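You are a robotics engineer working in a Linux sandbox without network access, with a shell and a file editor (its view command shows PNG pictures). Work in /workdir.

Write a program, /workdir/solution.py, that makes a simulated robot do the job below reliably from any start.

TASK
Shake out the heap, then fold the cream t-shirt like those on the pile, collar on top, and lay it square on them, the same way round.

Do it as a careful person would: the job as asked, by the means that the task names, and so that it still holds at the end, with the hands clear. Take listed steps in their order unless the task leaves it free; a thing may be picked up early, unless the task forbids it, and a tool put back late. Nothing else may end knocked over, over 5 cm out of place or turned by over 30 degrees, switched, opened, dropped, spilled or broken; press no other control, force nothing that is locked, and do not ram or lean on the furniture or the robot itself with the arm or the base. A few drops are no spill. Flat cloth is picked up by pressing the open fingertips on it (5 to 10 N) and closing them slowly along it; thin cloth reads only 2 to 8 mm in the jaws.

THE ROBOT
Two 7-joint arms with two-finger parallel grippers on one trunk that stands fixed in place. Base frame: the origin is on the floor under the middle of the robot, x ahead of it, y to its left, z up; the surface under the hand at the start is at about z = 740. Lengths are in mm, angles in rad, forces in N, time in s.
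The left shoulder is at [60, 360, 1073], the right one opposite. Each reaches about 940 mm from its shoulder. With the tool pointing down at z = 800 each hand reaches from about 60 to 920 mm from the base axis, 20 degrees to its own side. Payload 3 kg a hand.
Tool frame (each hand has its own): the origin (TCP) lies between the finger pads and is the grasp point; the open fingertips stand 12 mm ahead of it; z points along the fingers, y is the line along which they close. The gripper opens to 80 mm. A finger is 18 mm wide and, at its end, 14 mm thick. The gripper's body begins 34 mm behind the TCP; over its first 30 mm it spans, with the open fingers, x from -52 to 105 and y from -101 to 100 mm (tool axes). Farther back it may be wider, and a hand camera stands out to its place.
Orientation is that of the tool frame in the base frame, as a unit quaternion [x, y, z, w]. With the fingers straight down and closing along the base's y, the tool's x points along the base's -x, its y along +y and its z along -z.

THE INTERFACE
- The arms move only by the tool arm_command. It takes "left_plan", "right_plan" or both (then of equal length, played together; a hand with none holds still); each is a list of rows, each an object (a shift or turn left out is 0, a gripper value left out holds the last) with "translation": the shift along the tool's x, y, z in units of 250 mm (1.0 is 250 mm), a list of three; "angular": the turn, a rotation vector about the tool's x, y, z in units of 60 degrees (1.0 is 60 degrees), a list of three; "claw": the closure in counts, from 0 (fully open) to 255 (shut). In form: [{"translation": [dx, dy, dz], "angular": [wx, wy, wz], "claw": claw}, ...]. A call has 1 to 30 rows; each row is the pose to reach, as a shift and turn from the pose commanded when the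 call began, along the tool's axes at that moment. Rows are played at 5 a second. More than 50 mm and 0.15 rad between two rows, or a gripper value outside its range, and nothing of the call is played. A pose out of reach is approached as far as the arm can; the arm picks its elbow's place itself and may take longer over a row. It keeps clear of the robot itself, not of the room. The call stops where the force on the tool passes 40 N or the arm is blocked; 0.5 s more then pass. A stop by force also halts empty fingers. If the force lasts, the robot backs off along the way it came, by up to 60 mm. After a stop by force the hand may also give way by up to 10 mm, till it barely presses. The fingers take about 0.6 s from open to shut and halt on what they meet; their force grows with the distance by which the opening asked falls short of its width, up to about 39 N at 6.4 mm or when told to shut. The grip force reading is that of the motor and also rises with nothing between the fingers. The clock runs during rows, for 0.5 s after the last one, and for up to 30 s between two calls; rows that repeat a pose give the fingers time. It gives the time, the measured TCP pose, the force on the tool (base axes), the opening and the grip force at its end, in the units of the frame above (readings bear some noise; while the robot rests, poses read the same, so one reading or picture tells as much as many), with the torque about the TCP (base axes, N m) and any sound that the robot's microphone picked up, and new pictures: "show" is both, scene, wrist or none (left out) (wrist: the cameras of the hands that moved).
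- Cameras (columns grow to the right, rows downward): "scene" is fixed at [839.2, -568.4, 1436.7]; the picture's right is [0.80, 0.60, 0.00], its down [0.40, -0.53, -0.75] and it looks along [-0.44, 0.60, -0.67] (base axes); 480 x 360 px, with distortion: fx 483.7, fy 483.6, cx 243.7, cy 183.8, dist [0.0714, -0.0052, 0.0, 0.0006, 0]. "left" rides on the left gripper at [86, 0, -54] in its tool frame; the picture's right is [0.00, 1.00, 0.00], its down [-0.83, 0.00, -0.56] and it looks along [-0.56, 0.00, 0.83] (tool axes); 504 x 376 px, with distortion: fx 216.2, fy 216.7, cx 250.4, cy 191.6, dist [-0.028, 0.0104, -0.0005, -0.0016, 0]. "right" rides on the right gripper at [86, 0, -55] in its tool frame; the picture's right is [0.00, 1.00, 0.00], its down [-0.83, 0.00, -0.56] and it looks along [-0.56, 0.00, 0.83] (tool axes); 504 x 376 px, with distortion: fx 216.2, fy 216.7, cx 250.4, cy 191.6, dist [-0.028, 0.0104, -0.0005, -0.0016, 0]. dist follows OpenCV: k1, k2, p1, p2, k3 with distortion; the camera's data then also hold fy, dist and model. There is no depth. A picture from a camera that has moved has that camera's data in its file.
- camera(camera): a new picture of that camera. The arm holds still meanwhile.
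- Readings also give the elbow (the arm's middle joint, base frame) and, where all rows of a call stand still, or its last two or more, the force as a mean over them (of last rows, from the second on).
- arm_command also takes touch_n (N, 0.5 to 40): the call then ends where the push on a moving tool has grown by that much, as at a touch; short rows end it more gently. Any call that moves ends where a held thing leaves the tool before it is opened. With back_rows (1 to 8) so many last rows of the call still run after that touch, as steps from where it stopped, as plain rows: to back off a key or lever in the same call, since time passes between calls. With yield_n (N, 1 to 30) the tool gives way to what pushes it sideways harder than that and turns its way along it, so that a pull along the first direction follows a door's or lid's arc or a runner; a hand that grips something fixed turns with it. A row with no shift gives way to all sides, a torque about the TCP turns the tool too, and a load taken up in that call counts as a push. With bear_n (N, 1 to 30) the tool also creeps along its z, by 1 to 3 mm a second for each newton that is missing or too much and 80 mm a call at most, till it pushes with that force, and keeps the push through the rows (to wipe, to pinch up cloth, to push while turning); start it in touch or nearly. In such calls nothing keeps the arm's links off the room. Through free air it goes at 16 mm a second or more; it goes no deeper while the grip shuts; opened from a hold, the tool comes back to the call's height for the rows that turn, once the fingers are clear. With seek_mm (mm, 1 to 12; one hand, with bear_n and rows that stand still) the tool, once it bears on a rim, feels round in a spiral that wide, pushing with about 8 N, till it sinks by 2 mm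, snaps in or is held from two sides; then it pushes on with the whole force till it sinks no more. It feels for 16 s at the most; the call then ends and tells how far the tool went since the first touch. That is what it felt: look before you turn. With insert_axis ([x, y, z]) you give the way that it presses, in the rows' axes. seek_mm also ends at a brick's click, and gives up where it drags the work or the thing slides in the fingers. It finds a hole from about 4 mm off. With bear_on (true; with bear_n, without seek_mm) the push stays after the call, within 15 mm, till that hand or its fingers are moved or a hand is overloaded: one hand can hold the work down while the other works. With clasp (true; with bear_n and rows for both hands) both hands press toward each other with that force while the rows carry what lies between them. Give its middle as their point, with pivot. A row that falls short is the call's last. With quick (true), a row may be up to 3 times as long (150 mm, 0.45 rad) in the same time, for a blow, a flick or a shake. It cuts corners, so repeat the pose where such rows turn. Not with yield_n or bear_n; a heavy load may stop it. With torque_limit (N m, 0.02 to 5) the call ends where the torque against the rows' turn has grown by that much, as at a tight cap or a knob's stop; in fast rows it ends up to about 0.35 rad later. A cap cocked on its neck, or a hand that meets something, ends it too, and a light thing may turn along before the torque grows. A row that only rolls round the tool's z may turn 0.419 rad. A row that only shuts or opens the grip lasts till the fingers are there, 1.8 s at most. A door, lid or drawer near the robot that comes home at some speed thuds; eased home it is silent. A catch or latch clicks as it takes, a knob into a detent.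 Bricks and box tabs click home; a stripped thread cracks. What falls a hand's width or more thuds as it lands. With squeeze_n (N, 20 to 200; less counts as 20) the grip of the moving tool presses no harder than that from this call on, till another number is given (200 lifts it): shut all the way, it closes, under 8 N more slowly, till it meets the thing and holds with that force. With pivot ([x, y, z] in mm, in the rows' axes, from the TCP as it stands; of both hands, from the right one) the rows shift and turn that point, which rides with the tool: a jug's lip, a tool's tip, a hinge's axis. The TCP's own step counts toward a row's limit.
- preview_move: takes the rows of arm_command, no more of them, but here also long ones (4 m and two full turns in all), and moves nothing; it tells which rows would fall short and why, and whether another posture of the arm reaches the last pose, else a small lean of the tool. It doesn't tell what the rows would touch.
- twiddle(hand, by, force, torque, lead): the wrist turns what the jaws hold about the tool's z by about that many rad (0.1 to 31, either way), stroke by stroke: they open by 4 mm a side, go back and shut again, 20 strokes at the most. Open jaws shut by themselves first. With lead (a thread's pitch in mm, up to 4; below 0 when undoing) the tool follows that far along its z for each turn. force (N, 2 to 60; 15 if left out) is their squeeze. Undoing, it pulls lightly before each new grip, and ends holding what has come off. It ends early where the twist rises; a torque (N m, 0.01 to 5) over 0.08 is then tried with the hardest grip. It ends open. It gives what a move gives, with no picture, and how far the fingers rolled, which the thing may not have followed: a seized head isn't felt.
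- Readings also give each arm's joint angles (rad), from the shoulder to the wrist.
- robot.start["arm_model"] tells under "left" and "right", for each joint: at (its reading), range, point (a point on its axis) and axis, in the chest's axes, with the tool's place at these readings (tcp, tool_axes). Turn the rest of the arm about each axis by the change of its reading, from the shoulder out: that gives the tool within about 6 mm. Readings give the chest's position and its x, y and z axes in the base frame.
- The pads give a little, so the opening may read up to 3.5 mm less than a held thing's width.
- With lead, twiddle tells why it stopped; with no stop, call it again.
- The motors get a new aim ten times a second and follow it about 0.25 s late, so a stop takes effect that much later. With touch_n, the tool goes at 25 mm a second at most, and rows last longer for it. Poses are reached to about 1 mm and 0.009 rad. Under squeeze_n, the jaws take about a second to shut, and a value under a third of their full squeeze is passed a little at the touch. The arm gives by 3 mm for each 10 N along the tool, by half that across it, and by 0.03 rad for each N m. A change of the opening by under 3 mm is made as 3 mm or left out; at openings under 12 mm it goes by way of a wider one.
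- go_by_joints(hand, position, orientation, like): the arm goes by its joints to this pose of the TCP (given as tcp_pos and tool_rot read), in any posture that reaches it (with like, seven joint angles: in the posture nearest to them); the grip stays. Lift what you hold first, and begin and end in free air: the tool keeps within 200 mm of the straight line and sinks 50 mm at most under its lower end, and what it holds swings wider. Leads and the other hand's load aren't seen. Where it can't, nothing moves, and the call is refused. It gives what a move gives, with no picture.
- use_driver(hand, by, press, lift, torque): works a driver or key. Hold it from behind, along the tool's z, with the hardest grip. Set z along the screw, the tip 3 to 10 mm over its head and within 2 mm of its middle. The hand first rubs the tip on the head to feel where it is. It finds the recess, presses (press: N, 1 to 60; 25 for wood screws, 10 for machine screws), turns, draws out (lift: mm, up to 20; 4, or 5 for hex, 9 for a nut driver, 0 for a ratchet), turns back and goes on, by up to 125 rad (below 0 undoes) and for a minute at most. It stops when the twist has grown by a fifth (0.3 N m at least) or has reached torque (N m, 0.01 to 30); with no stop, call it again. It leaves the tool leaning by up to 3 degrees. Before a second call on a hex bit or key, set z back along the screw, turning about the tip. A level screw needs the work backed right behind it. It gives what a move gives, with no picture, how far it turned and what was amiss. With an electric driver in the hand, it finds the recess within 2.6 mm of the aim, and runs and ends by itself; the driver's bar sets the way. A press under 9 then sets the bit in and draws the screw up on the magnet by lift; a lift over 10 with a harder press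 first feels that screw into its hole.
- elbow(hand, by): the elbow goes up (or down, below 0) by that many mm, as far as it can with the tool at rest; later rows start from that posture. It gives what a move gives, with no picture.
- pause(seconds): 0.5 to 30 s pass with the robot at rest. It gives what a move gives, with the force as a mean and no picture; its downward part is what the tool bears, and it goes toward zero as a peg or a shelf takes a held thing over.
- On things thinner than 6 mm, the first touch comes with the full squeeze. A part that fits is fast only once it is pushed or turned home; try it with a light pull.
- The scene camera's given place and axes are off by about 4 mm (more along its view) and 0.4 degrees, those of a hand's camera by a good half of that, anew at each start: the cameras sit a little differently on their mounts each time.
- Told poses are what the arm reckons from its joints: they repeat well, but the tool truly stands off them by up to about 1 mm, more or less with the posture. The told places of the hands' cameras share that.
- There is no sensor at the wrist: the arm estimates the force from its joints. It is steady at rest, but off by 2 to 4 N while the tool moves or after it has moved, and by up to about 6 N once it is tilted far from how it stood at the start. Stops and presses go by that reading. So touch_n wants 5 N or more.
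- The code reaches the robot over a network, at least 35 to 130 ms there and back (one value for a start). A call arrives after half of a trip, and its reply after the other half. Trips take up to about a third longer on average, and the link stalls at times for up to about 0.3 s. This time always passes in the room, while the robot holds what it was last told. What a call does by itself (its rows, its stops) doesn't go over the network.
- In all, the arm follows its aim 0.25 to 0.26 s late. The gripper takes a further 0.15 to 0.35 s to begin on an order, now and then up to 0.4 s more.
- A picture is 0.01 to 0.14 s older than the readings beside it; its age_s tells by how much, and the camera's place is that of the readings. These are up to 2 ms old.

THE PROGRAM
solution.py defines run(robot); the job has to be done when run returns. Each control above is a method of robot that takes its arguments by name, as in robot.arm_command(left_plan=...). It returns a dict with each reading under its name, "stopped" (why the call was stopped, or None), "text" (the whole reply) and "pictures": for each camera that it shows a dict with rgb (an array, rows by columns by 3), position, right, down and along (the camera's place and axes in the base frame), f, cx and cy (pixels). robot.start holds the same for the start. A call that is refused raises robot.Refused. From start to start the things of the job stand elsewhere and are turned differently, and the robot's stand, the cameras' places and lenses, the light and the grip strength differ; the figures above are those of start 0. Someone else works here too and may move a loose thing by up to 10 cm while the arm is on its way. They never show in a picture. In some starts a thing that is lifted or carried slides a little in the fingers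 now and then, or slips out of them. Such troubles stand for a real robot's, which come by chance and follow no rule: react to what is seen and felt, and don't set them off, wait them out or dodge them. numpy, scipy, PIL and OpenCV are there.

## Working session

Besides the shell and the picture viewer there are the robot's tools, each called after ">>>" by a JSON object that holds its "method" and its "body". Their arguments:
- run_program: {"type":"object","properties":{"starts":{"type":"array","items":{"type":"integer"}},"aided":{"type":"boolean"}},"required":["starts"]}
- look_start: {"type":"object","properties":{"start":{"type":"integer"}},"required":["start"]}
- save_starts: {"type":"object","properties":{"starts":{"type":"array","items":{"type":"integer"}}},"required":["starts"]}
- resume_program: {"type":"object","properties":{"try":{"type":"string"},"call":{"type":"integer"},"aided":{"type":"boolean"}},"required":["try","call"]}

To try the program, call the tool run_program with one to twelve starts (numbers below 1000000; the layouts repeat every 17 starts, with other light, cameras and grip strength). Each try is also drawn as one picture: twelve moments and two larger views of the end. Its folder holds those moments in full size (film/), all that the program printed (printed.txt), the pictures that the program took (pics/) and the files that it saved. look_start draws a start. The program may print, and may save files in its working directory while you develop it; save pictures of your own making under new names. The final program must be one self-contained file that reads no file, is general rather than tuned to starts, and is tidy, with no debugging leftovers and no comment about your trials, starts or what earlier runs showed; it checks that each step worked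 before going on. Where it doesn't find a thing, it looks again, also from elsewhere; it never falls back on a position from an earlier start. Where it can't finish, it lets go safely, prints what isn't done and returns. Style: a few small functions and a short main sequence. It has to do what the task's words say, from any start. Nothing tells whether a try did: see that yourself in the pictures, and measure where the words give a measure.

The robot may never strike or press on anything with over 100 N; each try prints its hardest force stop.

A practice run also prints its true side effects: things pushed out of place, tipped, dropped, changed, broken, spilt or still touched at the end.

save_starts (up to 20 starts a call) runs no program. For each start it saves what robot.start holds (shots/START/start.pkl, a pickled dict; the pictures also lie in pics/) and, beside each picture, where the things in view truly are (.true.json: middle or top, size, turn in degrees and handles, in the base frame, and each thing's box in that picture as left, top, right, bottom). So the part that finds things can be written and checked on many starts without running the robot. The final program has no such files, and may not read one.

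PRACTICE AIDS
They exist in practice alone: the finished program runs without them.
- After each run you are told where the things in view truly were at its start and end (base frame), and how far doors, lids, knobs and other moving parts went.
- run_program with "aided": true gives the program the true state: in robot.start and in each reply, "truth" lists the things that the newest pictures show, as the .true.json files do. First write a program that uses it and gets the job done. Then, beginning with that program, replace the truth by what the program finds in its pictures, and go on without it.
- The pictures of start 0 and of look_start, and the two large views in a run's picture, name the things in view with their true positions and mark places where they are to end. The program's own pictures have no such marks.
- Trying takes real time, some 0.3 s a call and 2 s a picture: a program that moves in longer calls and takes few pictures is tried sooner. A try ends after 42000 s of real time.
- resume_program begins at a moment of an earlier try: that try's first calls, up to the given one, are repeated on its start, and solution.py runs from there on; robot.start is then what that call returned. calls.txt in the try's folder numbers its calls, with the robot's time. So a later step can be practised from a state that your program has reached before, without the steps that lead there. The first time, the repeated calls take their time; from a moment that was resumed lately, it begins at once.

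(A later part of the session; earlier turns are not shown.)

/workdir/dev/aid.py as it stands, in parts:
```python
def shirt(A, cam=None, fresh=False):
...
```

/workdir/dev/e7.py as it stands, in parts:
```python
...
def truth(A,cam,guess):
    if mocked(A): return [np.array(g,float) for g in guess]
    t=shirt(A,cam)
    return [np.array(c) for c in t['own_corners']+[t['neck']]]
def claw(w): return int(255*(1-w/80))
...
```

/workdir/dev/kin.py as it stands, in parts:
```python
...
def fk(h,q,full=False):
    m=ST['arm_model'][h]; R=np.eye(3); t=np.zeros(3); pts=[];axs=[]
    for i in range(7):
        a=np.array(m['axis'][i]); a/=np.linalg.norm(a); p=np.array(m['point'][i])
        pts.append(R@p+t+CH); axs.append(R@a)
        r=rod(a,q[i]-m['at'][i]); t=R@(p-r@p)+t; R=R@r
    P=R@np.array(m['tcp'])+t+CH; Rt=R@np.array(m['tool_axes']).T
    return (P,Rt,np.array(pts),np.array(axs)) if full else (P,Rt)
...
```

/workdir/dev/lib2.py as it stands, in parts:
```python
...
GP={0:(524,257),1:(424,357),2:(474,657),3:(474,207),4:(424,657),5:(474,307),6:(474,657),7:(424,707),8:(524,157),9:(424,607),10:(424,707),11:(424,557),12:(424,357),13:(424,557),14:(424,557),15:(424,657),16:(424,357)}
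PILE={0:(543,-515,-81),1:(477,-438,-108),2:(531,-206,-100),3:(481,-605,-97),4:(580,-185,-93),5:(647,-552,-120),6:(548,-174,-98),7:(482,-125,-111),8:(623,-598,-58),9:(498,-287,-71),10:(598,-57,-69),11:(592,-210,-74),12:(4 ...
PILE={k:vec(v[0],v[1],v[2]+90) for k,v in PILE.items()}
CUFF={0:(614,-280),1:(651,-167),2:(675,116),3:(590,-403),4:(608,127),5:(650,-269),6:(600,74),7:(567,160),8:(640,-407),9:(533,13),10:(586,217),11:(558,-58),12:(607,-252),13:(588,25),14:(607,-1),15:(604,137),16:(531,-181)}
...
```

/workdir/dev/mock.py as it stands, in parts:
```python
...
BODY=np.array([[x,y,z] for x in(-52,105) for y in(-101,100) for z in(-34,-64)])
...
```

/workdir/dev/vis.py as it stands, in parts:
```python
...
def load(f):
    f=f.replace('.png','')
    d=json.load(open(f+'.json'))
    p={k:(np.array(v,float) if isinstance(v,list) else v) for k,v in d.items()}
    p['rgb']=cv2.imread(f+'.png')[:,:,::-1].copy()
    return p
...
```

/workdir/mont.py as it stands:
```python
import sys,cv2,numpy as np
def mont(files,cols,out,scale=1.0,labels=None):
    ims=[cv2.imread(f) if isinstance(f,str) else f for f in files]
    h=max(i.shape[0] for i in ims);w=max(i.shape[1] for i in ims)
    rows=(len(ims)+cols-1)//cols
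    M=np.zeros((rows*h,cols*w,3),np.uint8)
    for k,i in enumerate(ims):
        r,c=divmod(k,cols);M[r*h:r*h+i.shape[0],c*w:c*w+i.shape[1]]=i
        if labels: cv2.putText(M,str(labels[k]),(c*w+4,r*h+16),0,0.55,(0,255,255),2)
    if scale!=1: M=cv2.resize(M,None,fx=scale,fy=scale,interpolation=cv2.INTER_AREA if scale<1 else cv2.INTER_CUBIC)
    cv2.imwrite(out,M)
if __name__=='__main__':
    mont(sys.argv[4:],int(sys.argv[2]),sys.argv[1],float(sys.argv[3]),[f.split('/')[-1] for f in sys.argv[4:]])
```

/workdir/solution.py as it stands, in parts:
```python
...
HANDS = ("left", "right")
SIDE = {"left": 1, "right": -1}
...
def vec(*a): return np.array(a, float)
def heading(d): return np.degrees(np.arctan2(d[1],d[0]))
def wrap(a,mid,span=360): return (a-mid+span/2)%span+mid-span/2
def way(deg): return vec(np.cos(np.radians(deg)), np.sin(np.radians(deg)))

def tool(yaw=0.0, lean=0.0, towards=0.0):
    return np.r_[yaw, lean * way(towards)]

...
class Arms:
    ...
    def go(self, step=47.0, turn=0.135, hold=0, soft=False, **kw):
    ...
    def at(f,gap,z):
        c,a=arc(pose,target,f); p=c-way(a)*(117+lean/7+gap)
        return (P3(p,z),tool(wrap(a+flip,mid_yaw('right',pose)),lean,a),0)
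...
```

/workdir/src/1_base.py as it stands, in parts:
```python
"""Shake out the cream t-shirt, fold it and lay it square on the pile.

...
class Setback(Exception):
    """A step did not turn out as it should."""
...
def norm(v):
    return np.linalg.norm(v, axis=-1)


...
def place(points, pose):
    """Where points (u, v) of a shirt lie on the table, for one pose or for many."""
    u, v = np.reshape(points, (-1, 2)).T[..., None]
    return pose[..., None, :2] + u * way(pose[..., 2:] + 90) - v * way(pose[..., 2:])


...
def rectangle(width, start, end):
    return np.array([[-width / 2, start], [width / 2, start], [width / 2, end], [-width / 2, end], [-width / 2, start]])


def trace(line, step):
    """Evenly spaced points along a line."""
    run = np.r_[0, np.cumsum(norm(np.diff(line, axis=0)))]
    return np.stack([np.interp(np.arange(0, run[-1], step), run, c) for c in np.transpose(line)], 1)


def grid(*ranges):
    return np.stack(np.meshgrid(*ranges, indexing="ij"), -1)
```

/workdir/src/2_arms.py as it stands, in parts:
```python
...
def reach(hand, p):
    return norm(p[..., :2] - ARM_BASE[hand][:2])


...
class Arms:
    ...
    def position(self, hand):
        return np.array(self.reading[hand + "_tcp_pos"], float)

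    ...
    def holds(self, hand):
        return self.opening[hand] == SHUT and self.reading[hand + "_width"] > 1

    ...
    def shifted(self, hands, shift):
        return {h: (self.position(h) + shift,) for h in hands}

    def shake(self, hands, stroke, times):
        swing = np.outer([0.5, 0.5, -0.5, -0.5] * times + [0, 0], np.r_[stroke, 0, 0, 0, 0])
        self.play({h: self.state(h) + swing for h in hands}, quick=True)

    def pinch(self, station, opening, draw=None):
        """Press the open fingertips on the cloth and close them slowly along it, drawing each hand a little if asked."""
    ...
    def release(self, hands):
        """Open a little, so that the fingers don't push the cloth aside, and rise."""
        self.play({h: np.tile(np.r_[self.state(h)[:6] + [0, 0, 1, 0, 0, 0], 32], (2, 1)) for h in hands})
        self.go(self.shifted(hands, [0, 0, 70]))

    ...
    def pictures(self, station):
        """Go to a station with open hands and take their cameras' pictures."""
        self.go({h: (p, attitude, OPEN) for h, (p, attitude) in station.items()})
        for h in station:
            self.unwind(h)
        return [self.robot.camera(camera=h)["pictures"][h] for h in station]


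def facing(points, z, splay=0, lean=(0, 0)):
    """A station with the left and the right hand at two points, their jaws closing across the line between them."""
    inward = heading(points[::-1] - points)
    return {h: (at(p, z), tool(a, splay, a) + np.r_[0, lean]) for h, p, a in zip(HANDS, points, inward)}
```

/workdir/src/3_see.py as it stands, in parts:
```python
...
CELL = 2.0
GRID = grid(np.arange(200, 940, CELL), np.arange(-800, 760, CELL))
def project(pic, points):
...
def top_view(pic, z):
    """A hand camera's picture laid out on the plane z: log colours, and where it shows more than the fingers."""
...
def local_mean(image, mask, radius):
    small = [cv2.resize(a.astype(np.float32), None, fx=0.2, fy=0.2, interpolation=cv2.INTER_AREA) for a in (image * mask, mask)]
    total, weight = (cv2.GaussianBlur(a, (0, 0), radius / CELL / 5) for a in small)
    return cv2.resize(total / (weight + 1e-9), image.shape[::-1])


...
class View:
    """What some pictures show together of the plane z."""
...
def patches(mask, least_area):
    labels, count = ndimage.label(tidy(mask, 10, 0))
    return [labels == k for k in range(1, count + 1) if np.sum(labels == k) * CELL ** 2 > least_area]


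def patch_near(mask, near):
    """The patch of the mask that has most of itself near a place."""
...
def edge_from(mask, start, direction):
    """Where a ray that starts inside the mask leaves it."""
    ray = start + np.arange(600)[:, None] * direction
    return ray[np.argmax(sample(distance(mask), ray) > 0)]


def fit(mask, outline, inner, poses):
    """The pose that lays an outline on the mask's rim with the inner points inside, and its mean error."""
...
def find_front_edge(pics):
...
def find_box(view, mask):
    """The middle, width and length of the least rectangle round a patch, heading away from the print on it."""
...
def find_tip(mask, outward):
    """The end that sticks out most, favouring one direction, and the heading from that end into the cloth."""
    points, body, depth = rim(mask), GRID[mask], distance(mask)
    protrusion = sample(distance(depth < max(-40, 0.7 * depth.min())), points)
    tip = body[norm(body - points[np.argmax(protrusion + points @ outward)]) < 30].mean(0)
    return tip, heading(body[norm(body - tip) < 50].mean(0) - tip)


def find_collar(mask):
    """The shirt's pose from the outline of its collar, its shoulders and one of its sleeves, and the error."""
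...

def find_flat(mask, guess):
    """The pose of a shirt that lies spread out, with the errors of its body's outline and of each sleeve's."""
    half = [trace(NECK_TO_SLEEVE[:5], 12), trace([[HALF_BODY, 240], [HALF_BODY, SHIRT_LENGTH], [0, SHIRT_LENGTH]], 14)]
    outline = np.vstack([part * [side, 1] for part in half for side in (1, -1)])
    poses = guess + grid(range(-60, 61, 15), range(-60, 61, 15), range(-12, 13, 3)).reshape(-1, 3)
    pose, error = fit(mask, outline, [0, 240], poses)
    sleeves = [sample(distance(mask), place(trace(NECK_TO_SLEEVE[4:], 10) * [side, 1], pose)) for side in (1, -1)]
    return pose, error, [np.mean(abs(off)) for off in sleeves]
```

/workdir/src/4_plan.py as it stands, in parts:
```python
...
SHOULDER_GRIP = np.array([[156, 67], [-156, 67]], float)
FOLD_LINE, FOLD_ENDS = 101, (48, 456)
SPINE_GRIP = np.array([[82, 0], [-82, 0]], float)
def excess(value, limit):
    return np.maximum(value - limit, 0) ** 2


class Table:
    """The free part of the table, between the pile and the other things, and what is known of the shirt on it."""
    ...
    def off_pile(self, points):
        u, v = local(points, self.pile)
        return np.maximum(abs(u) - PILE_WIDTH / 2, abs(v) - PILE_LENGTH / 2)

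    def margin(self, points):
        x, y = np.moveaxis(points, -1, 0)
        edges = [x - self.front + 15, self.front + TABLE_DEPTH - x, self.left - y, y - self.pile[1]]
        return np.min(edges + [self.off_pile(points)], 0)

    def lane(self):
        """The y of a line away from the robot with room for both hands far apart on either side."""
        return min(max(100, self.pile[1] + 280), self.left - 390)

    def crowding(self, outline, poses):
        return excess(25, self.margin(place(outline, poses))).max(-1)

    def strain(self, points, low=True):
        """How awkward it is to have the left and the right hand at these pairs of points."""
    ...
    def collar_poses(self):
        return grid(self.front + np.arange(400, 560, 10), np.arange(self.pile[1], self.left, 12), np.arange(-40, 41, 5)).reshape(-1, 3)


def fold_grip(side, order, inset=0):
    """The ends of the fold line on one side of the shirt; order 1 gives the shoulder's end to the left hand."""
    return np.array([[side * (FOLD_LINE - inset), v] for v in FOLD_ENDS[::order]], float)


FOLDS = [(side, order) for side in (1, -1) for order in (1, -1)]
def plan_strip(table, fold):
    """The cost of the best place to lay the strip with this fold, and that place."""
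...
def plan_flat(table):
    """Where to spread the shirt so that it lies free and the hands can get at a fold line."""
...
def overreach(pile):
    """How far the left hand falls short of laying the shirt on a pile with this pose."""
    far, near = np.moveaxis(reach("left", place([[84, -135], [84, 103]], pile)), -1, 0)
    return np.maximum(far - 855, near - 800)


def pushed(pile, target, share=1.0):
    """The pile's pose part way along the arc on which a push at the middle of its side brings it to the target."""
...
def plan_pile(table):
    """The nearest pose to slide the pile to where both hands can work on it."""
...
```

View /tmp/a.png

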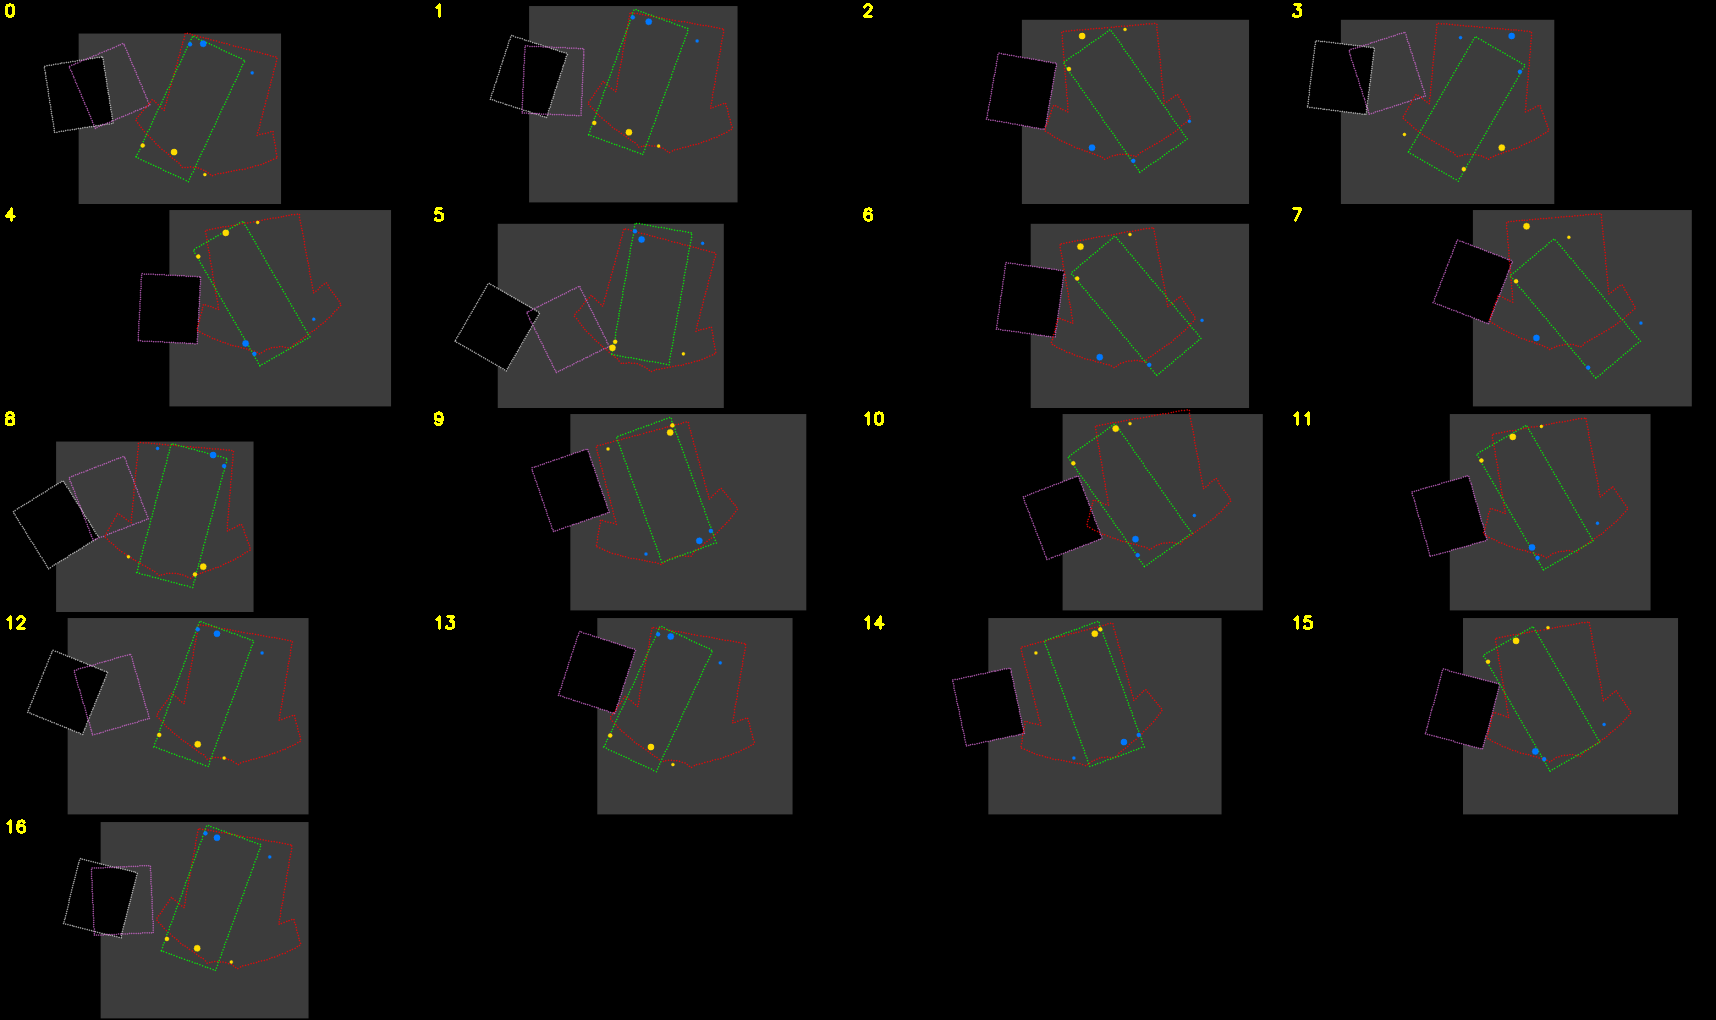

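```bash
cd /workdir && python3 - <<'E'
s=open('src/4_plan.py').read()
s=s.replace("""    def crowding(self, outline, poses):
        return excess(25, self.margin(place(outline, poses))).max(-1)
""","""    def crowding(self, outline, poses):
        return 3 * excess(40, self.margin(place(outline, poses))).max(-1)
""").replace("x - self.front + 15,","x - self.front + 30,").replace("self.left - y, y - self.pile[1]]","self.left + 15 - y, y - self.pile[1]]")
s=s.replace("np.arange(400, 560, 10)","np.arange(420, 580, 10)")
open('src/4_plan.py','w').write(s)
E
cat > src/5_steps.py <<'E'
# ---------------------------------------------------------------- looking at the table

def survey(arms):
    """Find the table's front edge, the pile, the heap, and where the other things begin."""
    for aside in (0, 60, -60):
        pics = arms.pictures({"left": (vec(370, 330 + aside, 1150), tool(0, 8, 180)),
                              "right": (vec(440, -300 + aside, 1150), tool(0, 10, 180))})
        front, view = find_front_edge(pics), View(pics)
        things = patches(view.footprint & (GRID[..., 0] > front + 10) & (GRID[..., 0] < front + 600), 600)
        is_cloth = [np.median(view.yellow[t]) < 0.16 and np.median(view.light[t]) > 0.1 and t.sum() > 3000 for t in things]
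        shirts = sorted((t for t, cloth in zip(things, is_cloth) if cloth), key=lambda t: np.sum(t & view.leaves))
        if len(shirts) == 2:
            heap, pile = (GRID[t].mean(0) for t in shirts)
            starts = [GRID[t][:, 1].min() for t, cloth in zip(things, is_cloth) if not cloth]
            return Table(front, min([y for y in starts if y > heap[1] + 100] + [700]), look_at_pile(arms, pile)[0], heap)
    raise Setback("the heap and the pile were not found")


def look_at_pile(arms, near, top=PILE_TOP):
    """The pose, width and length of the pile's top, seen from straight above."""
    for _ in range(3):
        station = {"right": (at(near + [20, 0], 1080), tool(0, 20, 180))}
        if norm(arms.position("left")[:2] - near) < 380:
            station["left"] = parked("left", near)
        view = View(arms.pictures(station)[:1], top)
        found = find_box(view, patch_near(view.cloth, near))
        if norm(found[0][:2] - near) < 60:
            break
        near = found[0][:2]
    return found


def look_at_shirt(arms, table):
    """Look at the shirt from both sides; gives the view and the patch that the shirt covers."""
    for height in (1080, 1160):
        spots = vec(np.clip(table.shirt[0] - 20, 470, 560), table.shirt[1]) + [[0, 190], [0, -190]]
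        view = View(arms.pictures({h: (at(p, height), tool(heading(table.shirt - p))) for h, p in zip(HANDS, spots)}))
        mask = patch_near(view.cloth & table.free(), table.shirt)
        shift = GRID[mask].mean(0) - table.shirt
        table.shirt = table.shirt + shift
        if norm(shift) < 130:
            break
    return view, mask


def parked(hand, work):
    """A place and attitude that keep an idle hand out of the other's way."""
    return vec(450, SIDE[hand] * max(300, SIDE[hand] * work[1] + 330), 1120), tool(-45 * SIDE[hand])


# ---------------------------------------------------------------- shaking out

TRAIL = -60


def take_tip(arms, hand, tip, inward):
    arms.go({OTHER[hand]: parked(OTHER[hand], tip)})
    arms.pinch({hand: (at(tip, TABLE + 17), tool(inward))}, 54, {hand: 4 * way(inward)})


def bring_over(arms, table, tip, inward):
    """The right hand carries an end of the shirt to where the left can take it."""
    take_tip(arms, "right", tip, inward)
    target = vec(min(tip[0], 580), min(max(tip[1] + 400, 0), table.left - 135))
    high = [at(p, 1000) for p in (0.8 * tip + 0.2 * target, 0.3 * tip + 0.7 * target)]
    arms.go({"right": (high[0], tool(90)), "left": parked("left", target)}, {"right": (high[1],)}, {"right": (at(target, 778),)})
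    arms.release(["right"])
    table.shirt, table.outward = target - [0, 200], vec(0, 1)


def shake_by_tip(arms, table, tip, inward):
    """The left hand lifts the shirt by one end and shakes it; the end that hangs lowest goes to the right hand."""
    take_tip(arms, "left", tip, inward)
    spot = vec(570, table.lane() - 70)
    yaw = arms.yaw["left"] - inward + TRAIL - 26

    def hang(back, z, lean):
        return at(spot - back * way(TRAIL), z), tool(yaw, lean, -45)

    arms.go(arms.shifted(["left"], [0, 0, 200]), {"left": hang(30, 1390, 45), "right": parked("right", spot)})
    arms.shake(["left"], [0, 0, -110], 2)
    watch = at(spot + 150 * way(TRAIL), 1040), tool(TRAIL + 180)
    arms.go({"left": hang(30, 1250, 35)}, {"left": hang(230, 1070, 25)}, step=35)
    view = View(arms.pictures({"right": watch}))
    end, inward = find_tip(patch_near(view.cloth & table.free() & (norm(GRID - spot) < 220), spot), 2 * way(TRAIL))
    arms.pinch({"right": (at(end + 3 * way(inward), TABLE + 17), tool(inward))}, 50, {"right": 4 * way(inward)})


def lay_stretched(arms, table):
    """Stretch the shirt between the hands and draw it onto the table."""
    def line(x, half):
        return vec(x, table.lane()) + [[0, half], [0, -half]]

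    arms.go(arms.shifted(["right"], [0, 0, 150]), facing(line(450, 205), 1170, 20))
    arms.go(facing(line(450, 260), 1170, 20), touch_n=8)
    half = norm(arms.position("left") - arms.position("right")) / 2
    arms.shake(HANDS, [70, 0, 0], 1)
    end = facing(line(730, half), 775, 10)
    if table.off_pile(line(730, half)[1]) < 50:
        end["right"][0][2] = PILE_TOP + 22
    arms.go(facing(line(400, half), 1080, 15), facing(line(650, half), 820, 12), end)
    arms.release(HANDS)
    table.shirt, table.outward = vec(580, table.lane() + 20), vec(0, -1)


def shake_out(arms, table):
    """Shake and stretch the shirt until its collar and shoulders lie open; gives its patch and pose."""
    for _ in range(5):
        view, mask = look_at_shirt(arms, table)
        pose, error = find_collar(mask)
        if error < 4.7 and mask.sum() * CELL ** 2 > 70000:
            return mask, pose
        tip, inward = find_tip(patch_near(mask & view.footprint, table.shirt), table.outward)
        if reach("left", tip) > 800:
            bring_over(arms, table, tip, inward)
        else:
            shake_by_tip(arms, table, tip, inward)
            lay_stretched(arms, table)
    raise Setback("the collar does not show")


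# ---------------------------------------------------------------- folding

def take_shoulders(arms, table, mask, pose):
    """Pinch both shoulders, each with one finger on the cloth and one beyond its edge."""
    sides = min(([1, -1], [-1, 1]), key=lambda s: table.strain(place(SHOULDER_GRIP * [s[0], 1], pose)))
    station, draw = {}, {}
    for h, side in zip(HANDS, sides):
        out = way(pose[2] + 27 * side)
        seam = place([158 * side, 56], pose)[0]
        edge = seam + out * np.clip((edge_from(mask, seam - 50 * out, out) - seam) @ out, -25, 25)
        across = wrap(heading(out) + 90, heading(place([0, 56], pose)[0] - seam), 180)
        station[h], draw[h] = (at(edge - 6 * out, TABLE + 17), tool(across)), -15 * out
    arms.pinch(station, 36, draw)


def spread_out(arms, table, mask, pose):
    """Lay the shirt out by its shoulders, front up, until it lies smooth; gives its patch and pose."""
    for allowed in (4.6, 5.6, 7.5):
        take_shoulders(arms, table, mask, pose)
        plan = plan_flat(table)

        def held(v, z, splay=20, lean=0):
            return facing(place([[156, v], [-156, v]], plan), z, splay, -lean * way(plan[2]))

        arms.go(arms.shifted(HANDS, [0, 0, 120]), held(300, 1210), held(462, 1230))
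        arms.shake(HANDS, at(70 * way(plan[2]), 0), 2)
        arms.go(held(482, 1190), held(457, 1145), held(107, 790, 10, 10), held(67, 772, 6, 18), step=45)
        arms.release(HANDS)
        table.shirt = place([0, 236], plan)[0]
        view, mask = look_at_shirt(arms, table)
        pose, error = find_flat(mask, plan)
        front_up = np.sum(view.leaves & mask) > 50
        table.outward = 2 * way(pose[2] + (140 if front_up else -140))
        if not front_up:
            raise Setback("the shirt lies face down")
        if error < allowed:
            return mask, pose
    raise Setback("the shirt does not lie smooth")


DRAPE = [(60, 415, 0), (65, 380, 0), (220, 220, 0), (250, 200, 0), (165, 180, 15), (60, 85, 15), (5, 38, 15), (-3, 30, 15)]


def fold_sides(arms, table, mask, pose, room):
    """Lift the shirt by one fold line and drape it to and fro, so that both sides end up under the middle."""
    fold = min(FOLDS, key=lambda f: table.strain(place(fold_grip(*f), pose)) + plan_strip(room, f)[0])
    side, order = fold
    plan = plan_strip(room, fold)[1]
    middle, ahead = place([side * FOLD_LINE, 240], pose)[0], way(pose[2])
    ends = np.array([edge_from(mask, middle, ahead) - 22 * ahead, edge_from(mask, middle, -ahead) + 20 * ahead])[::order]
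    arms.pinch(facing(ends, TABLE + 17), 44)
    half = norm(ends[0] - ends[1]) / 2 + 3

    def held(base, inset, height, lean=0):
        line = [[side * (FOLD_LINE - inset), 252 + k * half] for k in (-order, order)]
        return facing(place(line, base), TABLE + height, 0, lean * way(base[2] - 90 * side))

    arms.go(held(pose, 30, 120), held(pose, 60, 260), held(pose, 50, 415), held(plan, *DRAPE[0]), rest=2)
    arms.go(*(held(plan, *point) for point in DRAPE[1:]), step=35)
    arms.release(HANDS)
    table.shirt = place([0, 243], plan)[0]


def check_strip(arms, table):
    """The pose of the middle of the shirt with its sides folded under."""
    view, mask = look_at_shirt(arms, table)
    pose, width, length = find_box(view, mask)
    table.outward = 2 * way(pose[2] + 150)
    if abs(width - PILE_WIDTH) > 27 or abs(length - 2 * PILE_LENGTH) > 28 or mask.sum() * CELL ** 2 < 0.87 * width * length:
        raise Setback("the sides are not folded under neatly")
    return pose


def lay_on_pile(arms, table, strip):
    """Lift the strip across its middle, which folds it in half, and draw it onto the pile."""
    arms.pinch(facing(place(SPINE_GRIP, strip), TABLE + 22, 4), 50)

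    def held(base, v, z, lean=0):
        return facing(place([[84, v], [-84, v]], base), z, 8, lean * way(base[2]))

    arms.go(held(strip, 0, 860), held(strip, 0, 1066), held(table.pile, -135, PILE_TOP + 285), rest=2)
    arms.go(held(table.pile, -135, PILE_TOP + 235), held(table.pile, 85, PILE_TOP + 52, 10),
            held(table.pile, 103, PILE_TOP + 36, 15), step=35)
    arms.release(HANDS)


def slide_pile(arms, table, target, lean):
    """Push the pile along the table with the backs of the open fingers; leaning keeps the hand off a shirt on top."""
    side = 90 * np.sign(wrap(heading(target - table.pile[:2]) - table.pile[2]))

    def pushing(share, gap, z):
        pose = pushed(table.pile, target, share)
        push = pose[2] + side
        p = pose[:2] - way(push) * (117 + lean / 7 + gap)
        return {"right": (at(p, z), tool(push + (180 if side < 0 else 0), lean, push), OPEN)}

    low = TABLE + 16.5
    arms.go({**pushing(0, 45, 930), "left": parked("left", pushing(0, 45, 0)["right"][0] + [0, 80, 0])}, pushing(0, 35, 800))
    arms.go(pushing(0, 35, low), step=12)
    arms.go(*(pushing(share, 0, low) for share in np.linspace(0, 1, 7)), step=14, turn=0.06)
    arms.go(pushing(1, 35, low + 12), pushing(1, 60, 930))


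# ---------------------------------------------------------------- the job

def let_go(arms, table):
    """Lay down whatever the hands hold on the free table, and lift them clear."""
    holding = [h for h in HANDS if arms.holds(h)]
    if holding:
        middle = np.mean([arms.position(h) for h in holding], 0)
        table.shirt = vec(540, table.lane() + 40)
        for goal in (at(middle, max(middle[2], 1150)), at(table.shirt - [80, 0], 1150), at(table.shirt + [80, 0], 830)):
            idle = {h: parked(h, goal) for h in HANDS if h not in holding}
            try:
                arms.go({**arms.shifted(holding, goal - np.mean([arms.position(h) for h in holding], 0)), **idle})
            except Setback:
                break
    arms.release(HANDS)


def fold_and_stack(arms, table):
    mask, pose = spread_out(arms, table, *shake_out(arms, table))
    work = plan_pile(table) if overreach(table.pile) > 0 else table.pile
    fold_sides(arms, table, mask, pose, Table(table.front, table.left, work, None))
    if work is not table.pile:
        slide_pile(arms, table, work[:2], 0)
    table.pile = look_at_pile(arms, work[:2])[0]
    lay_on_pile(arms, table, check_strip(arms, table))
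    packet = look_at_pile(arms, table.pile[:2], PILE_TOP + 15)
    for _ in range(3):
        if norm(table.pile[:2] - table.pile_home[:2]) < 25:
            break
        slide_pile(arms, table, table.pile_home[:2], 25)
        table.pile = look_at_pile(arms, table.pile_home[:2], PILE_TOP + 15)[0]


def run(robot):
    arms, table = Arms(robot), None
    for _ in range(4):
        try:
            table = table or survey(arms)
            fold_and_stack(arms, table)
            return
        except Setback as setback:
            print("Setback:", setback)
        try:
            let_go(arms, table)
        except Setback as setback:
            print("Setback:", setback)
    print("Not done: the shirt is not folded onto the pile.")
E
python3 - <<'E'
s=open('/workdir/src/4_plan.py').read()
s=s.replace("""    def lane(self):""","""    def free(self):
        \"\"\"Where in a top view cloth can only be the shirt.\"\"\"
        return (self.margin(GRID) > 0) & (GRID[..., 1] < self.left - 4) & (self.off_pile(GRID) > 22)

    def lane(self):""")
open('/workdir/src/4_plan.py','w').write(s)
s=open('/workdir/src/3_see.py').read()
a=s.index('def find_flat')
s=s[:a]+'''def find_flat(mask, guess):
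    """The pose of a shirt that lies spread out, from the outline of its body, and the error."""
    half = np.vstack([trace(NECK_TO_SLEEVE[:5], 12), trace([[HALF_BODY, 240], [HALF_BODY, SHIRT_LENGTH], [0, SHIRT_LENGTH]], 14)])
    poses = guess + grid(range(-60, 61, 15), range(-60, 61, 15), range(-12, 13, 3)).reshape(-1, 3)
    return fit(mask, np.vstack([half, half * [-1, 1]]), [0, 240], poses)


'''
open('/workdir/src/3_see.py','w').write(s)
E
cat > dev/world.py <<'E'
"""Mock robot with a toy world that is drawn into the hand cameras. usage: world.py solution.py starts..."""
import sys,os,inspect,runpy,pickle,traceback
sys.path.insert(0,'/workdir/dev')
import mock,kin
exec(open('/workdir/dev/lib2.py').read())
HALF=np.vstack([NECK_TO_SLEEVE,[[175,185],[173,478]]]); SHIRT=np.vstack([HALF,(HALF*[-1,1])[::-1]])
def pose_from(a,b,A,B):
    ang=heading(B-A)-heading(np.diff(place([a,b],vec(0,0,0)),axis=0)[0]); p=vec(0,0,ang); p[:2]=(A+B)/2-place([a,b],p).mean(0); return p
class World(mock.Mock):
    def __init__(s,n):
        super().__init__(n); k=n%17; s.front=GP[k][0]-189; s.left=GP[k][1]-35; s.pile=PILE[k].copy(); s.tip=vec(*CUFF[k])+[12,0]
        s.heap=s.tip+[-20,135]; s.shapes=[s.heap+85*way(np.arange(0,360,20.)),s.tip+np.array([[-15,0],[15,0],[10,90],[-25,90]])]; s.print=None; s.packet=False; s.base={h:s.start['pictures'][h] for h in HANDS}
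        s.rel={}
        for h in HANDS:
            R=Rotation.from_quat(s.start[h+'_tool_rot']).inv(); b=s.base[h]
            s.rel[h]={k:R.apply(np.array(b[k])-(np.array(s.start[h+'_tcp_pos']) if k=='position' else 0)) for k in('position','right','down','along')}
    def stack(s): return [f.function for f in inspect.stack(0)]
    def arm_command(s,**kw):
        st=s.stack(); s.label='/'.join(f for f in st[1:6][::-1] if f not in('play','go','arm_command','<module>','run','wrapped','call'))
        r=super().arm_command(**kw); L,R=(r[h+'_tcp_pos'][:2] for h in HANDS)
        for h in HANDS:
            P,Rr,pts,_=kin.fk(h,s.q[h],True); B=P+mock.BODY@Rr.T
            if h=='right' and min(pts[3][1]-70,B[:,1].min())<s.left-1245+40: s.notes.append(f'  start {s.n} {s.label}: WALL elbow {pts[3].round()}')
            if ((B[:,1]>s.left-5)&(B[:,2]<870)).any(): s.notes.append(f'  start {s.n} {s.label}: CLUTTER {P.round()}')
            if B[:,0].max()>s.front+700: s.notes.append(f'  start {s.n} {s.label}: BACK {P.round()}')
        if 'shake_by_tip' in st and r['left_tcp_pos'][2]<1080 and s.w['left']<10 and 'take_tip' not in st:
            d=way(-60.); s.shapes=[place([[0,0],[70,70],[70,400],[-70,400],[-70,70]],np.r_[L+230*d,-60])]; s.print=None
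        if 'release' in st and 'play' in st and 'go' not in st:
            s.print=None
            if 'bring_over' in st: s.shapes=[s.shapes[0],R+np.array([[-15,12],[15,12],[50,-300],[-50,-300]])]
            elif 'lay_stretched' in st: s.shapes=[place(np.array([p for p in SHIRT if tuple(p)!=(173,478)])*[-1,1],pose_from([-262,130],[160,460],L,R))]
            elif 'spread_out' in st: p=pose_from([156,67],[-156,67],L,R); s.shapes=[place(SHIRT,p)]; s.print=p
            elif 'fold_sides' in st:
                f=[f for f in inspect.stack(0) if f.function=='fold_sides'][0].frame.f_locals; p=f['plan']; s.shapes=[place(rectangle(210,0,486),p)]; s.print=p
            elif any(f.startswith('lay_') for f in st): s.shapes=[]
        if 'slide_pile' in st:
            f=[f for f in inspect.stack(0) if f.function=='slide_pile'][0].frame.f_locals; s.pile=pushed(f['table'].pile,f['target'])
        return r
    def camera(s,camera):
        r=super().camera(camera); P,R=kin.fk(camera,s.q[camera]); pic=dict(s.base[camera])
        for k,v in s.rel[camera].items(): pic[k]=R@v+(P if k=='position' else 0)
        im=np.zeros((376,504,3),np.uint8); im[:]=(60,60,60)
        def poly(Q,z,col):
            Q=trace(np.vstack([Q,Q[:1]]),10); uv=project(pic,np.c_[Q,np.full(len(Q),z)]); uv=uv[uv[:,0]!=-99]
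            if len(uv)>2: cv2.fillPoly(im,[(uv*16).astype(np.int32)],col,cv2.LINE_AA,4)
        def leaves(p,v,z):
            for u in(-45,0,45):
                for dv in(-25,0,25): poly(place([u*(1-dv/50)/1.5,v+dv],p)+7*way(np.arange(0,360,45.)),z,(110,112,75))
        im[:]=(120,112,98); poly(np.array([[-100,-900],[s.front,-900],[s.front,900],[-100,900]]),740,(60,60,60))
        poly(np.array([[160,0],[350,0],[350,130],[160,130]])+[s.front,s.left],740,(190,150,100))
        for Q in s.shapes: poly(Q,744,(190,174,143))
        if s.print is not None: leaves(s.print,160,744)
        poly(place(rectangle(202,-112,114),s.pile),781,(190,174,143)); leaves(s.pile,55,781)
        pic['rgb']=np.clip(im+np.random.default_rng(0).normal(0,1.5,im.shape),0,255).astype(np.uint8); r['pictures']={camera:pic}; return r
if __name__=='__main__':
    os.makedirs('/tmp/mock',exist_ok=True); f=os.path.abspath(sys.argv[1]); os.chdir('/tmp/mock')
    for n in map(int,sys.argv[2:]):
        m=World(n)
        try: runpy.run_path(f)['run'](m)
        except Exception as e: print('FAILED',m.label); traceback.print_exc(limit=-3)
        print(f'start {n}: {m.t:.0f}s {m.calls} calls')
        if m.notes: print('\n'.join(dict.fromkeys(m.notes[:14])))
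E
cat src/[0-9]_*.py > /tmp/main.py; time python3 dev/world.py /tmp/main.py 14 0
```

```text
Setback: the shirt does not lie smooth
Setback: the shirt does not lie smooth
Setback: the shirt does not lie smooth
Setback: the shirt does not lie smooth
Not done: the shirt is not folded onto the pile.
start 14: 316s 165 calls
Setback: no cloth is in view
Setback: no cloth is in view
Setback: no cloth is in view
Setback: no cloth is in view
Not done: the shirt is not folded onto the pile.
start 0: 99s 63 calls
  start 0 call 22 t=38 shake_out/shake_by_tip/shake: left stretched 715 at [ 555. -214. 1445.]
  start 0 fold_and_stack/spread_out: CLUTTER [797.  94. 772.]
  start 0 fold_and_stack/spread_out/release: CLUTTER [797.  94. 773.]
  start 0 spread_out/release: CLUTTER [797.  94. 843.]
real	0m22.866s
user	0m22.181s
sys	0m0.590s
```

```bash
cd /workdir && cat > dev/wrap.py <<'E'


# ================================================================ development harness (not part of the final program)
import sys as _sys, time as _time
_LOG = open("log.txt", "w")
CLOCK_LIMIT = 230
def log(*a): print(*a, file=_LOG, flush=True)
def _short(v):
    if isinstance(v, (tuple, list)): return "(" + ", ".join(_short(x) for x in v) + ")"
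    if isinstance(v, np.ndarray): return str(np.round(v, 1).tolist()) if v.size < 7 else f"<area {int(v.sum() * 4)}>"
    if isinstance(v, (float, np.floating)): return f"{v:.1f}"
    if isinstance(v, Table): return f"front {v.front} left {v.left} pile {v.pile.round(1)} shirt {v.shirt.round()}"
    return "" if isinstance(v, View) else str(v)
def _traced(name):
    f = globals()[name]
    def wrapped(*a, **k):
        r = f(*a, **k); log("   *", name, _short(r)); return r
    globals()[name] = wrapped
for _n in "survey find_box find_tip find_collar find_flat plan_flat look_at_shirt".split(): _traced(_n)
class _TimeUp(BaseException): pass
class _Proxy:
    def __init__(s, robot): s.r, s.start, s.Refused, s.n, s.clock = robot, robot.start, robot.Refused, 0, 0
    def __getattr__(s, name):
        def call(**k):
            if s.clock > CLOCK_LIMIT + s.start.get("clock", 0): raise _TimeUp
            f, st = _sys._getframe(1), []
            while f: st.append(f.f_code.co_name); f = f.f_back
            st = [x for x in st[:st.index("run")] if x not in ("play", "go", "wrapped", "<listcomp>", "fold_and_stack", "pictures")][:2][::-1]
            t = _time.time(); s.n += 1
            try: r = getattr(s.r, name)(**k)
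            except s.Refused as e: log(s.n, "REFUSED", name, e); raise
            s.clock = r["clock"]
            if name == "camera":
                T = [t for t in r.get("truth", []) if t["name"] == "cream t-shirt"]
                log(s.n, "pic", k["camera"], *[[np.array(c).astype(int).tolist() for c in t["own_corners"] + [t["neck"]]] + [t["top_z"]] for t in T if k["camera"] == "right"],
                    *[(np.round(t["centre"]).tolist(), t["yaw"] + 90) for t in r.get("truth", []) if "folded" in t["name"] and "look_at_pile" in st])
            else:
                hs = [h for h in HANDS if h + "_plan" in k or k.get("hand") == h]
                log(s.n, f"[{s.clock:.0f}]", "/".join(st), *[f"{h[0]} {np.round(r[h + '_tcp_pos']).astype(int).tolist()} w{r[h + '_width']:.1f} g{r[h + '_finger_force']:.0f} f{norm(np.array(r[h + '_contact_force'])):.0f}" for h in hs], (r["stopped"] or "")[:140])
            return r
        return call
_run = run
_print = print
def print(*a, **k):
    _print(*a, **k)
    if "file" not in k: log("!!", *a)
def run(robot):
    try: _run(_Proxy(robot))
    except _TimeUp: print("time limit of the harness")
E
cat src/[0-9]_*.py dev/wrap.py > /tmp/main.py; python3 dev/world.py /tmp/main.py 0; grep -v pic /tmp/mock/log.txt | head -50;  python3 dev/world.py /tmp/main.py 14 >/dev/null; grep '\*' /tmp/mock/log.txt | head -20
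```

```text
Setback: no cloth is in view
Setback: no cloth is in view
Setback: no cloth is in view
Setback: no cloth is in view
Not done: the shirt is not folded onto the pile.
start 0: 99s 63 calls
  start 0 call 22 t=38 shake_by_tip/shake: left stretched 715 at [ 555. -214. 1445.]
  start 0 spread_out: CLUTTER [797.  94. 772.]
  start 0 spread_out/release: CLUTTER [797.  94. 773.]
  start 0 release: CLUTTER [797.  94. 843.]
1 [3] survey l [370, 330, 1150] w80.0 g20 f0 r [440, -301, 1150] w80.0 g20 f0 
4 [5] survey/look_at_pile r [577, -534, 1080] w80.0 g20 f0 
   * find_box ([542.3, -515.1, 8.9], 204.7, 229.2)
   * survey front 336.0 left 220.0 pile [ 542.3 -515.1    8.9] shirt [ 607. -153.]
6 [8] shake_out/look_at_shirt l [560, 37, 1080] w80.0 g20 f0 r [560, -343, 1080] w80.0 g20 f0 
   * look_at_shirt (, <area 24752>)
   * find_collar ([524.0, -200.4, 191.1], 12.5)
   * find_tip ([628.0, -267.9], 103.7)
9 [10] bring_over/take_tip l [450, 300, 1120] w80.0 g20 f0 
10 [13] take_tip/pinch r [628, -268, 770] w54.0 g20 f0 
11 [15] take_tip/pinch r [627, -264, 757] w4.0 g20 f0 
12 [19] shake_out/bring_over l [450, 415, 1120] w80.0 g20 f0 r [580, 85, 778] w4.0 g20 f0 
13 [20] bring_over/release r [580, 85, 779] w32.0 g20 f0 
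14 [22] bring_over/release r [580, 85, 849] w32.0 g20 f0 
15 [25] shake_out/look_at_shirt l [560, 75, 1080] w80.0 g20 f0 r [560, -305, 1080] w80.0 g20 f0 
   * look_at_shirt (, <area 31768>)
   * find_collar ([546.4, 69.1, 152.6], 10.1)
   * find_tip ([577.6, 84.8], -83.4)
18 [27] shake_by_tip/take_tip r [450, -300, 1120] w80.0 g20 f0 
19 [29] take_tip/pinch l [578, 85, 770] w54.0 g20 f0 
20 [31] take_tip/pinch l [578, 81, 757] w4.0 g20 f0 
21 [36] shake_out/shake_by_tip l [555, -214, 1390] w4.0 g20 f0 r [450, -570, 1120] w80.0 g20 f0 
22 [38] shake_by_tip/shake l [555, -214, 1390] w4.0 g20 f0 
23 [42] shake_out/shake_by_tip l [455, -41, 1070] w4.0 g20 f0 
24 [45] shake_out/shake_by_tip r [645, -370, 1040] w80.0 g20 f0 
   * find_tip ([561.4, -223.8], 120.8)
26 [47] shake_by_tip/pinch r [560, -221, 770] w49.9 g20 f0 
27 [49] shake_by_tip/pinch r [558, -218, 757] w4.0 g20 f0 
28 [53] shake_out/lay_stretched l [450, 35, 1170] w4.0 g20 f0 r [450, -375, 1170] w4.0 g20 f0 
29 [54] shake_out/lay_stretched l [450, 90, 1170] w4.0 g20 f0 r [450, -430, 1170] w4.0 g20 f0 
30 [56] lay_stretched/shake l [450, 90, 1170] w4.0 g20 f0 r [450, -430, 1170] w4.0 g20 f0 
31 [59] shake_out/lay_stretched l [730, 90, 775] w4.0 g20 f0 r [730, -430, 775] w4.0 g20 f0 
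32 [60] lay_stretched/release l [730, 90, 776] w32.0 g20 f0 r [730, -430, 776] w32.0 g20 f0 
33 [62] lay_stretched/release l [730, 90, 846] w32.0 g20 f0 r [730, -430, 846] w32.0 g20 f0 
34 [64] shake_out/look_at_shirt l [560, 40, 1080] w80.0 g20 f0 r [560, -340, 1080] w80.0 g20 f0 
   * look_at_shirt (, <area 125480>)
   * find_collar ([466.3, -25.6, 141.6], 0.5)
37 [67] take_shoulders/pinch l [610, 61, 770] w36.1 g20 f0 r [415, -185, 770] w36.1 g20 f0 
38 [69] take_shoulders/pinch l [616, 47, 757] w4.0 g20 f0 r [430, -188, 757] w4.0 g20 f0 
   * plan_flat [836.0, -71.1, -10.0]
39 [73] spread_out l [408, 163, 1230] w4.0 g20 f0 r [354, -144, 1230] w4.0 g20 f0 
40 [76] spread_out/shake l [408, 163, 1230] w4.0 g20 f0 r [354, -144, 1230] w4.0 g20 f0 
41 [80] spread_out l [797, 94, 772] w4.0 g20 f0 r [743, -213, 772] w4.0 g20 f0 
42 [81] spread_out/release l [797, 94, 773] w32.0 g20 f0 r [743, -213, 773] w32.0 g20 f0 
43 [82] spread_out/release l [797, 94, 843] w32.0 g20 f0 r [743, -213, 843] w32.0 g20 f0 
44 [85] spread_out/look_at_shirt l [560, 160, 1080] w80.0 g20 f0 r [560, -220, 1080] w80.0 g20 f0 
!! Setback: no cloth is in view
47 [86] let_go/release l [560, 160, 1081] w32.0 g20 f0 r [560, -220, 1081] w32.0 g20 f0 
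48 [87] let_go/release l [560, 160, 1151] w32.0 g20 f0 r [560, -220, 1151] w32.0 g20 f0 
49 [89] shake_out/look_at_shirt l [560, 160, 1080] w80.0 g20 f0 r [560, -220, 1080] w80.0 g20 f0 
   * find_box ([543.3, -327.2, 12.0], 204.4, 229.2)
   * survey front 236.0 left 518.0 pile [ 543.3 -327.2   12. ] shirt [601. 126.]
   * look_at_shirt (, <area 24736>)
   * find_collar ([517.4, 78.6, 190.3], 12.4)
   * find_tip ([620.8, 10.5], 102.0)
   * find_tip ([561.4, 44.8], 119.9)
   * look_at_shirt (, <area 126464>)
   * find_collar ([466.2, 243.8, 141.6], 0.5)
   * plan_flat [756.0, 116.8, 20.0]
   * look_at_shirt (, <area 63964>)
   * find_flat ([750.5, 136.5, 7.2], 10.2)
   * plan_flat [756.0, 116.8, 20.0]
   * look_at_shirt (, <area 63964>)
   * find_flat ([750.5, 136.5, 7.2], 10.2)
   * plan_flat [756.0, 116.8, 20.0]
   * look_at_shirt (, <area 63964>)
   * find_flat ([750.5, 136.5, 7.2], 10.2)
   * look_at_shirt (, <area 176576>)
   * find_collar ([757.6, 116.5, 19.9], 0.6)
   * plan_flat [756.0, 116.8, 20.0]
```

```bash
cd /workdir && cat > /tmp/sv.py <<'E'
exec(open('/workdir/dev/lib2.py').read())
D=[]
for d in sorted(glob.glob('/workdir/runs/01[579]_*')+glob.glob('/workdir/runs/020_*')):
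    for f in pics(d)[3:]:
        if 'scene' in f: continue
        pic=load(f)
        if pic['along'][2]>-0.6: continue
        tone,shown=top_view(pic,744)
        layers = tone[..., :2].mean(-1) - tone[..., 2], tone.mean(-1)
        near = shown & (GRID[..., 0] > 340) & (norm(GRID - pic["position"][:2]) < 600)
        if near.sum()<1000: continue
        lit = shown & (layers[1] > np.median(layers[1][near]) - 0.6)
        smooth = local_mean(layers[0], shown, 5)
        counts, tints = np.histogram(smooth[near & lit], np.arange(-0.2, 0.8, 0.005))
        counts = np.convolve(counts, np.hanning(9), "same")
        t = tints[np.argmax(counts[:-22] * np.sqrt(counts[22:] + 0.05 * counts.max()))]
        D.append((np.percentile(smooth[near],[15,25,35])-t,f))
A=np.array([d[0] for d in D]); print(len(A)); print(np.percentile(A,[0,1,5,50,95,99,100],axis=0).round(3))
for i in np.argsort(A[:,1])[[0,1,2,3,4,-3,-2,-1]]: print(A[i].round(3),D[i][1])
E
python3 /tmp/sv.py
```

```text
308
[[-0.036 -0.017 -0.007]
 [-0.025 -0.014 -0.005]
 [-0.016 -0.007 -0.001]
 [-0.001  0.004  0.01 ]
 [ 0.006  0.016  0.024]
 [ 0.009  0.021  0.03 ]
 [ 0.013  0.024  0.035]]
[-0.036 -0.017 -0.007] /workdir/runs/020_start8/pics/002_left.png
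[-0.025 -0.016 -0.004] /workdir/runs/019_start4/pics/011_right.png
[-0.023 -0.015 -0.007] /workdir/runs/020_start18/pics/007_right.png
[-0.028 -0.014 -0.003] /workdir/runs/019_start11/pics/011_right.png
[-0.017 -0.012 -0.005] /workdir/runs/019_start13/pics/007_right.png
[0.013 0.022 0.029] /workdir/runs/017_start150/pics/033_left.png
[0.007 0.023 0.033] /workdir/runs/020_start65/pics/003_right.png
[0.011 0.024 0.03 ] /workdir/runs/017_start116/pics/033_left.png
```

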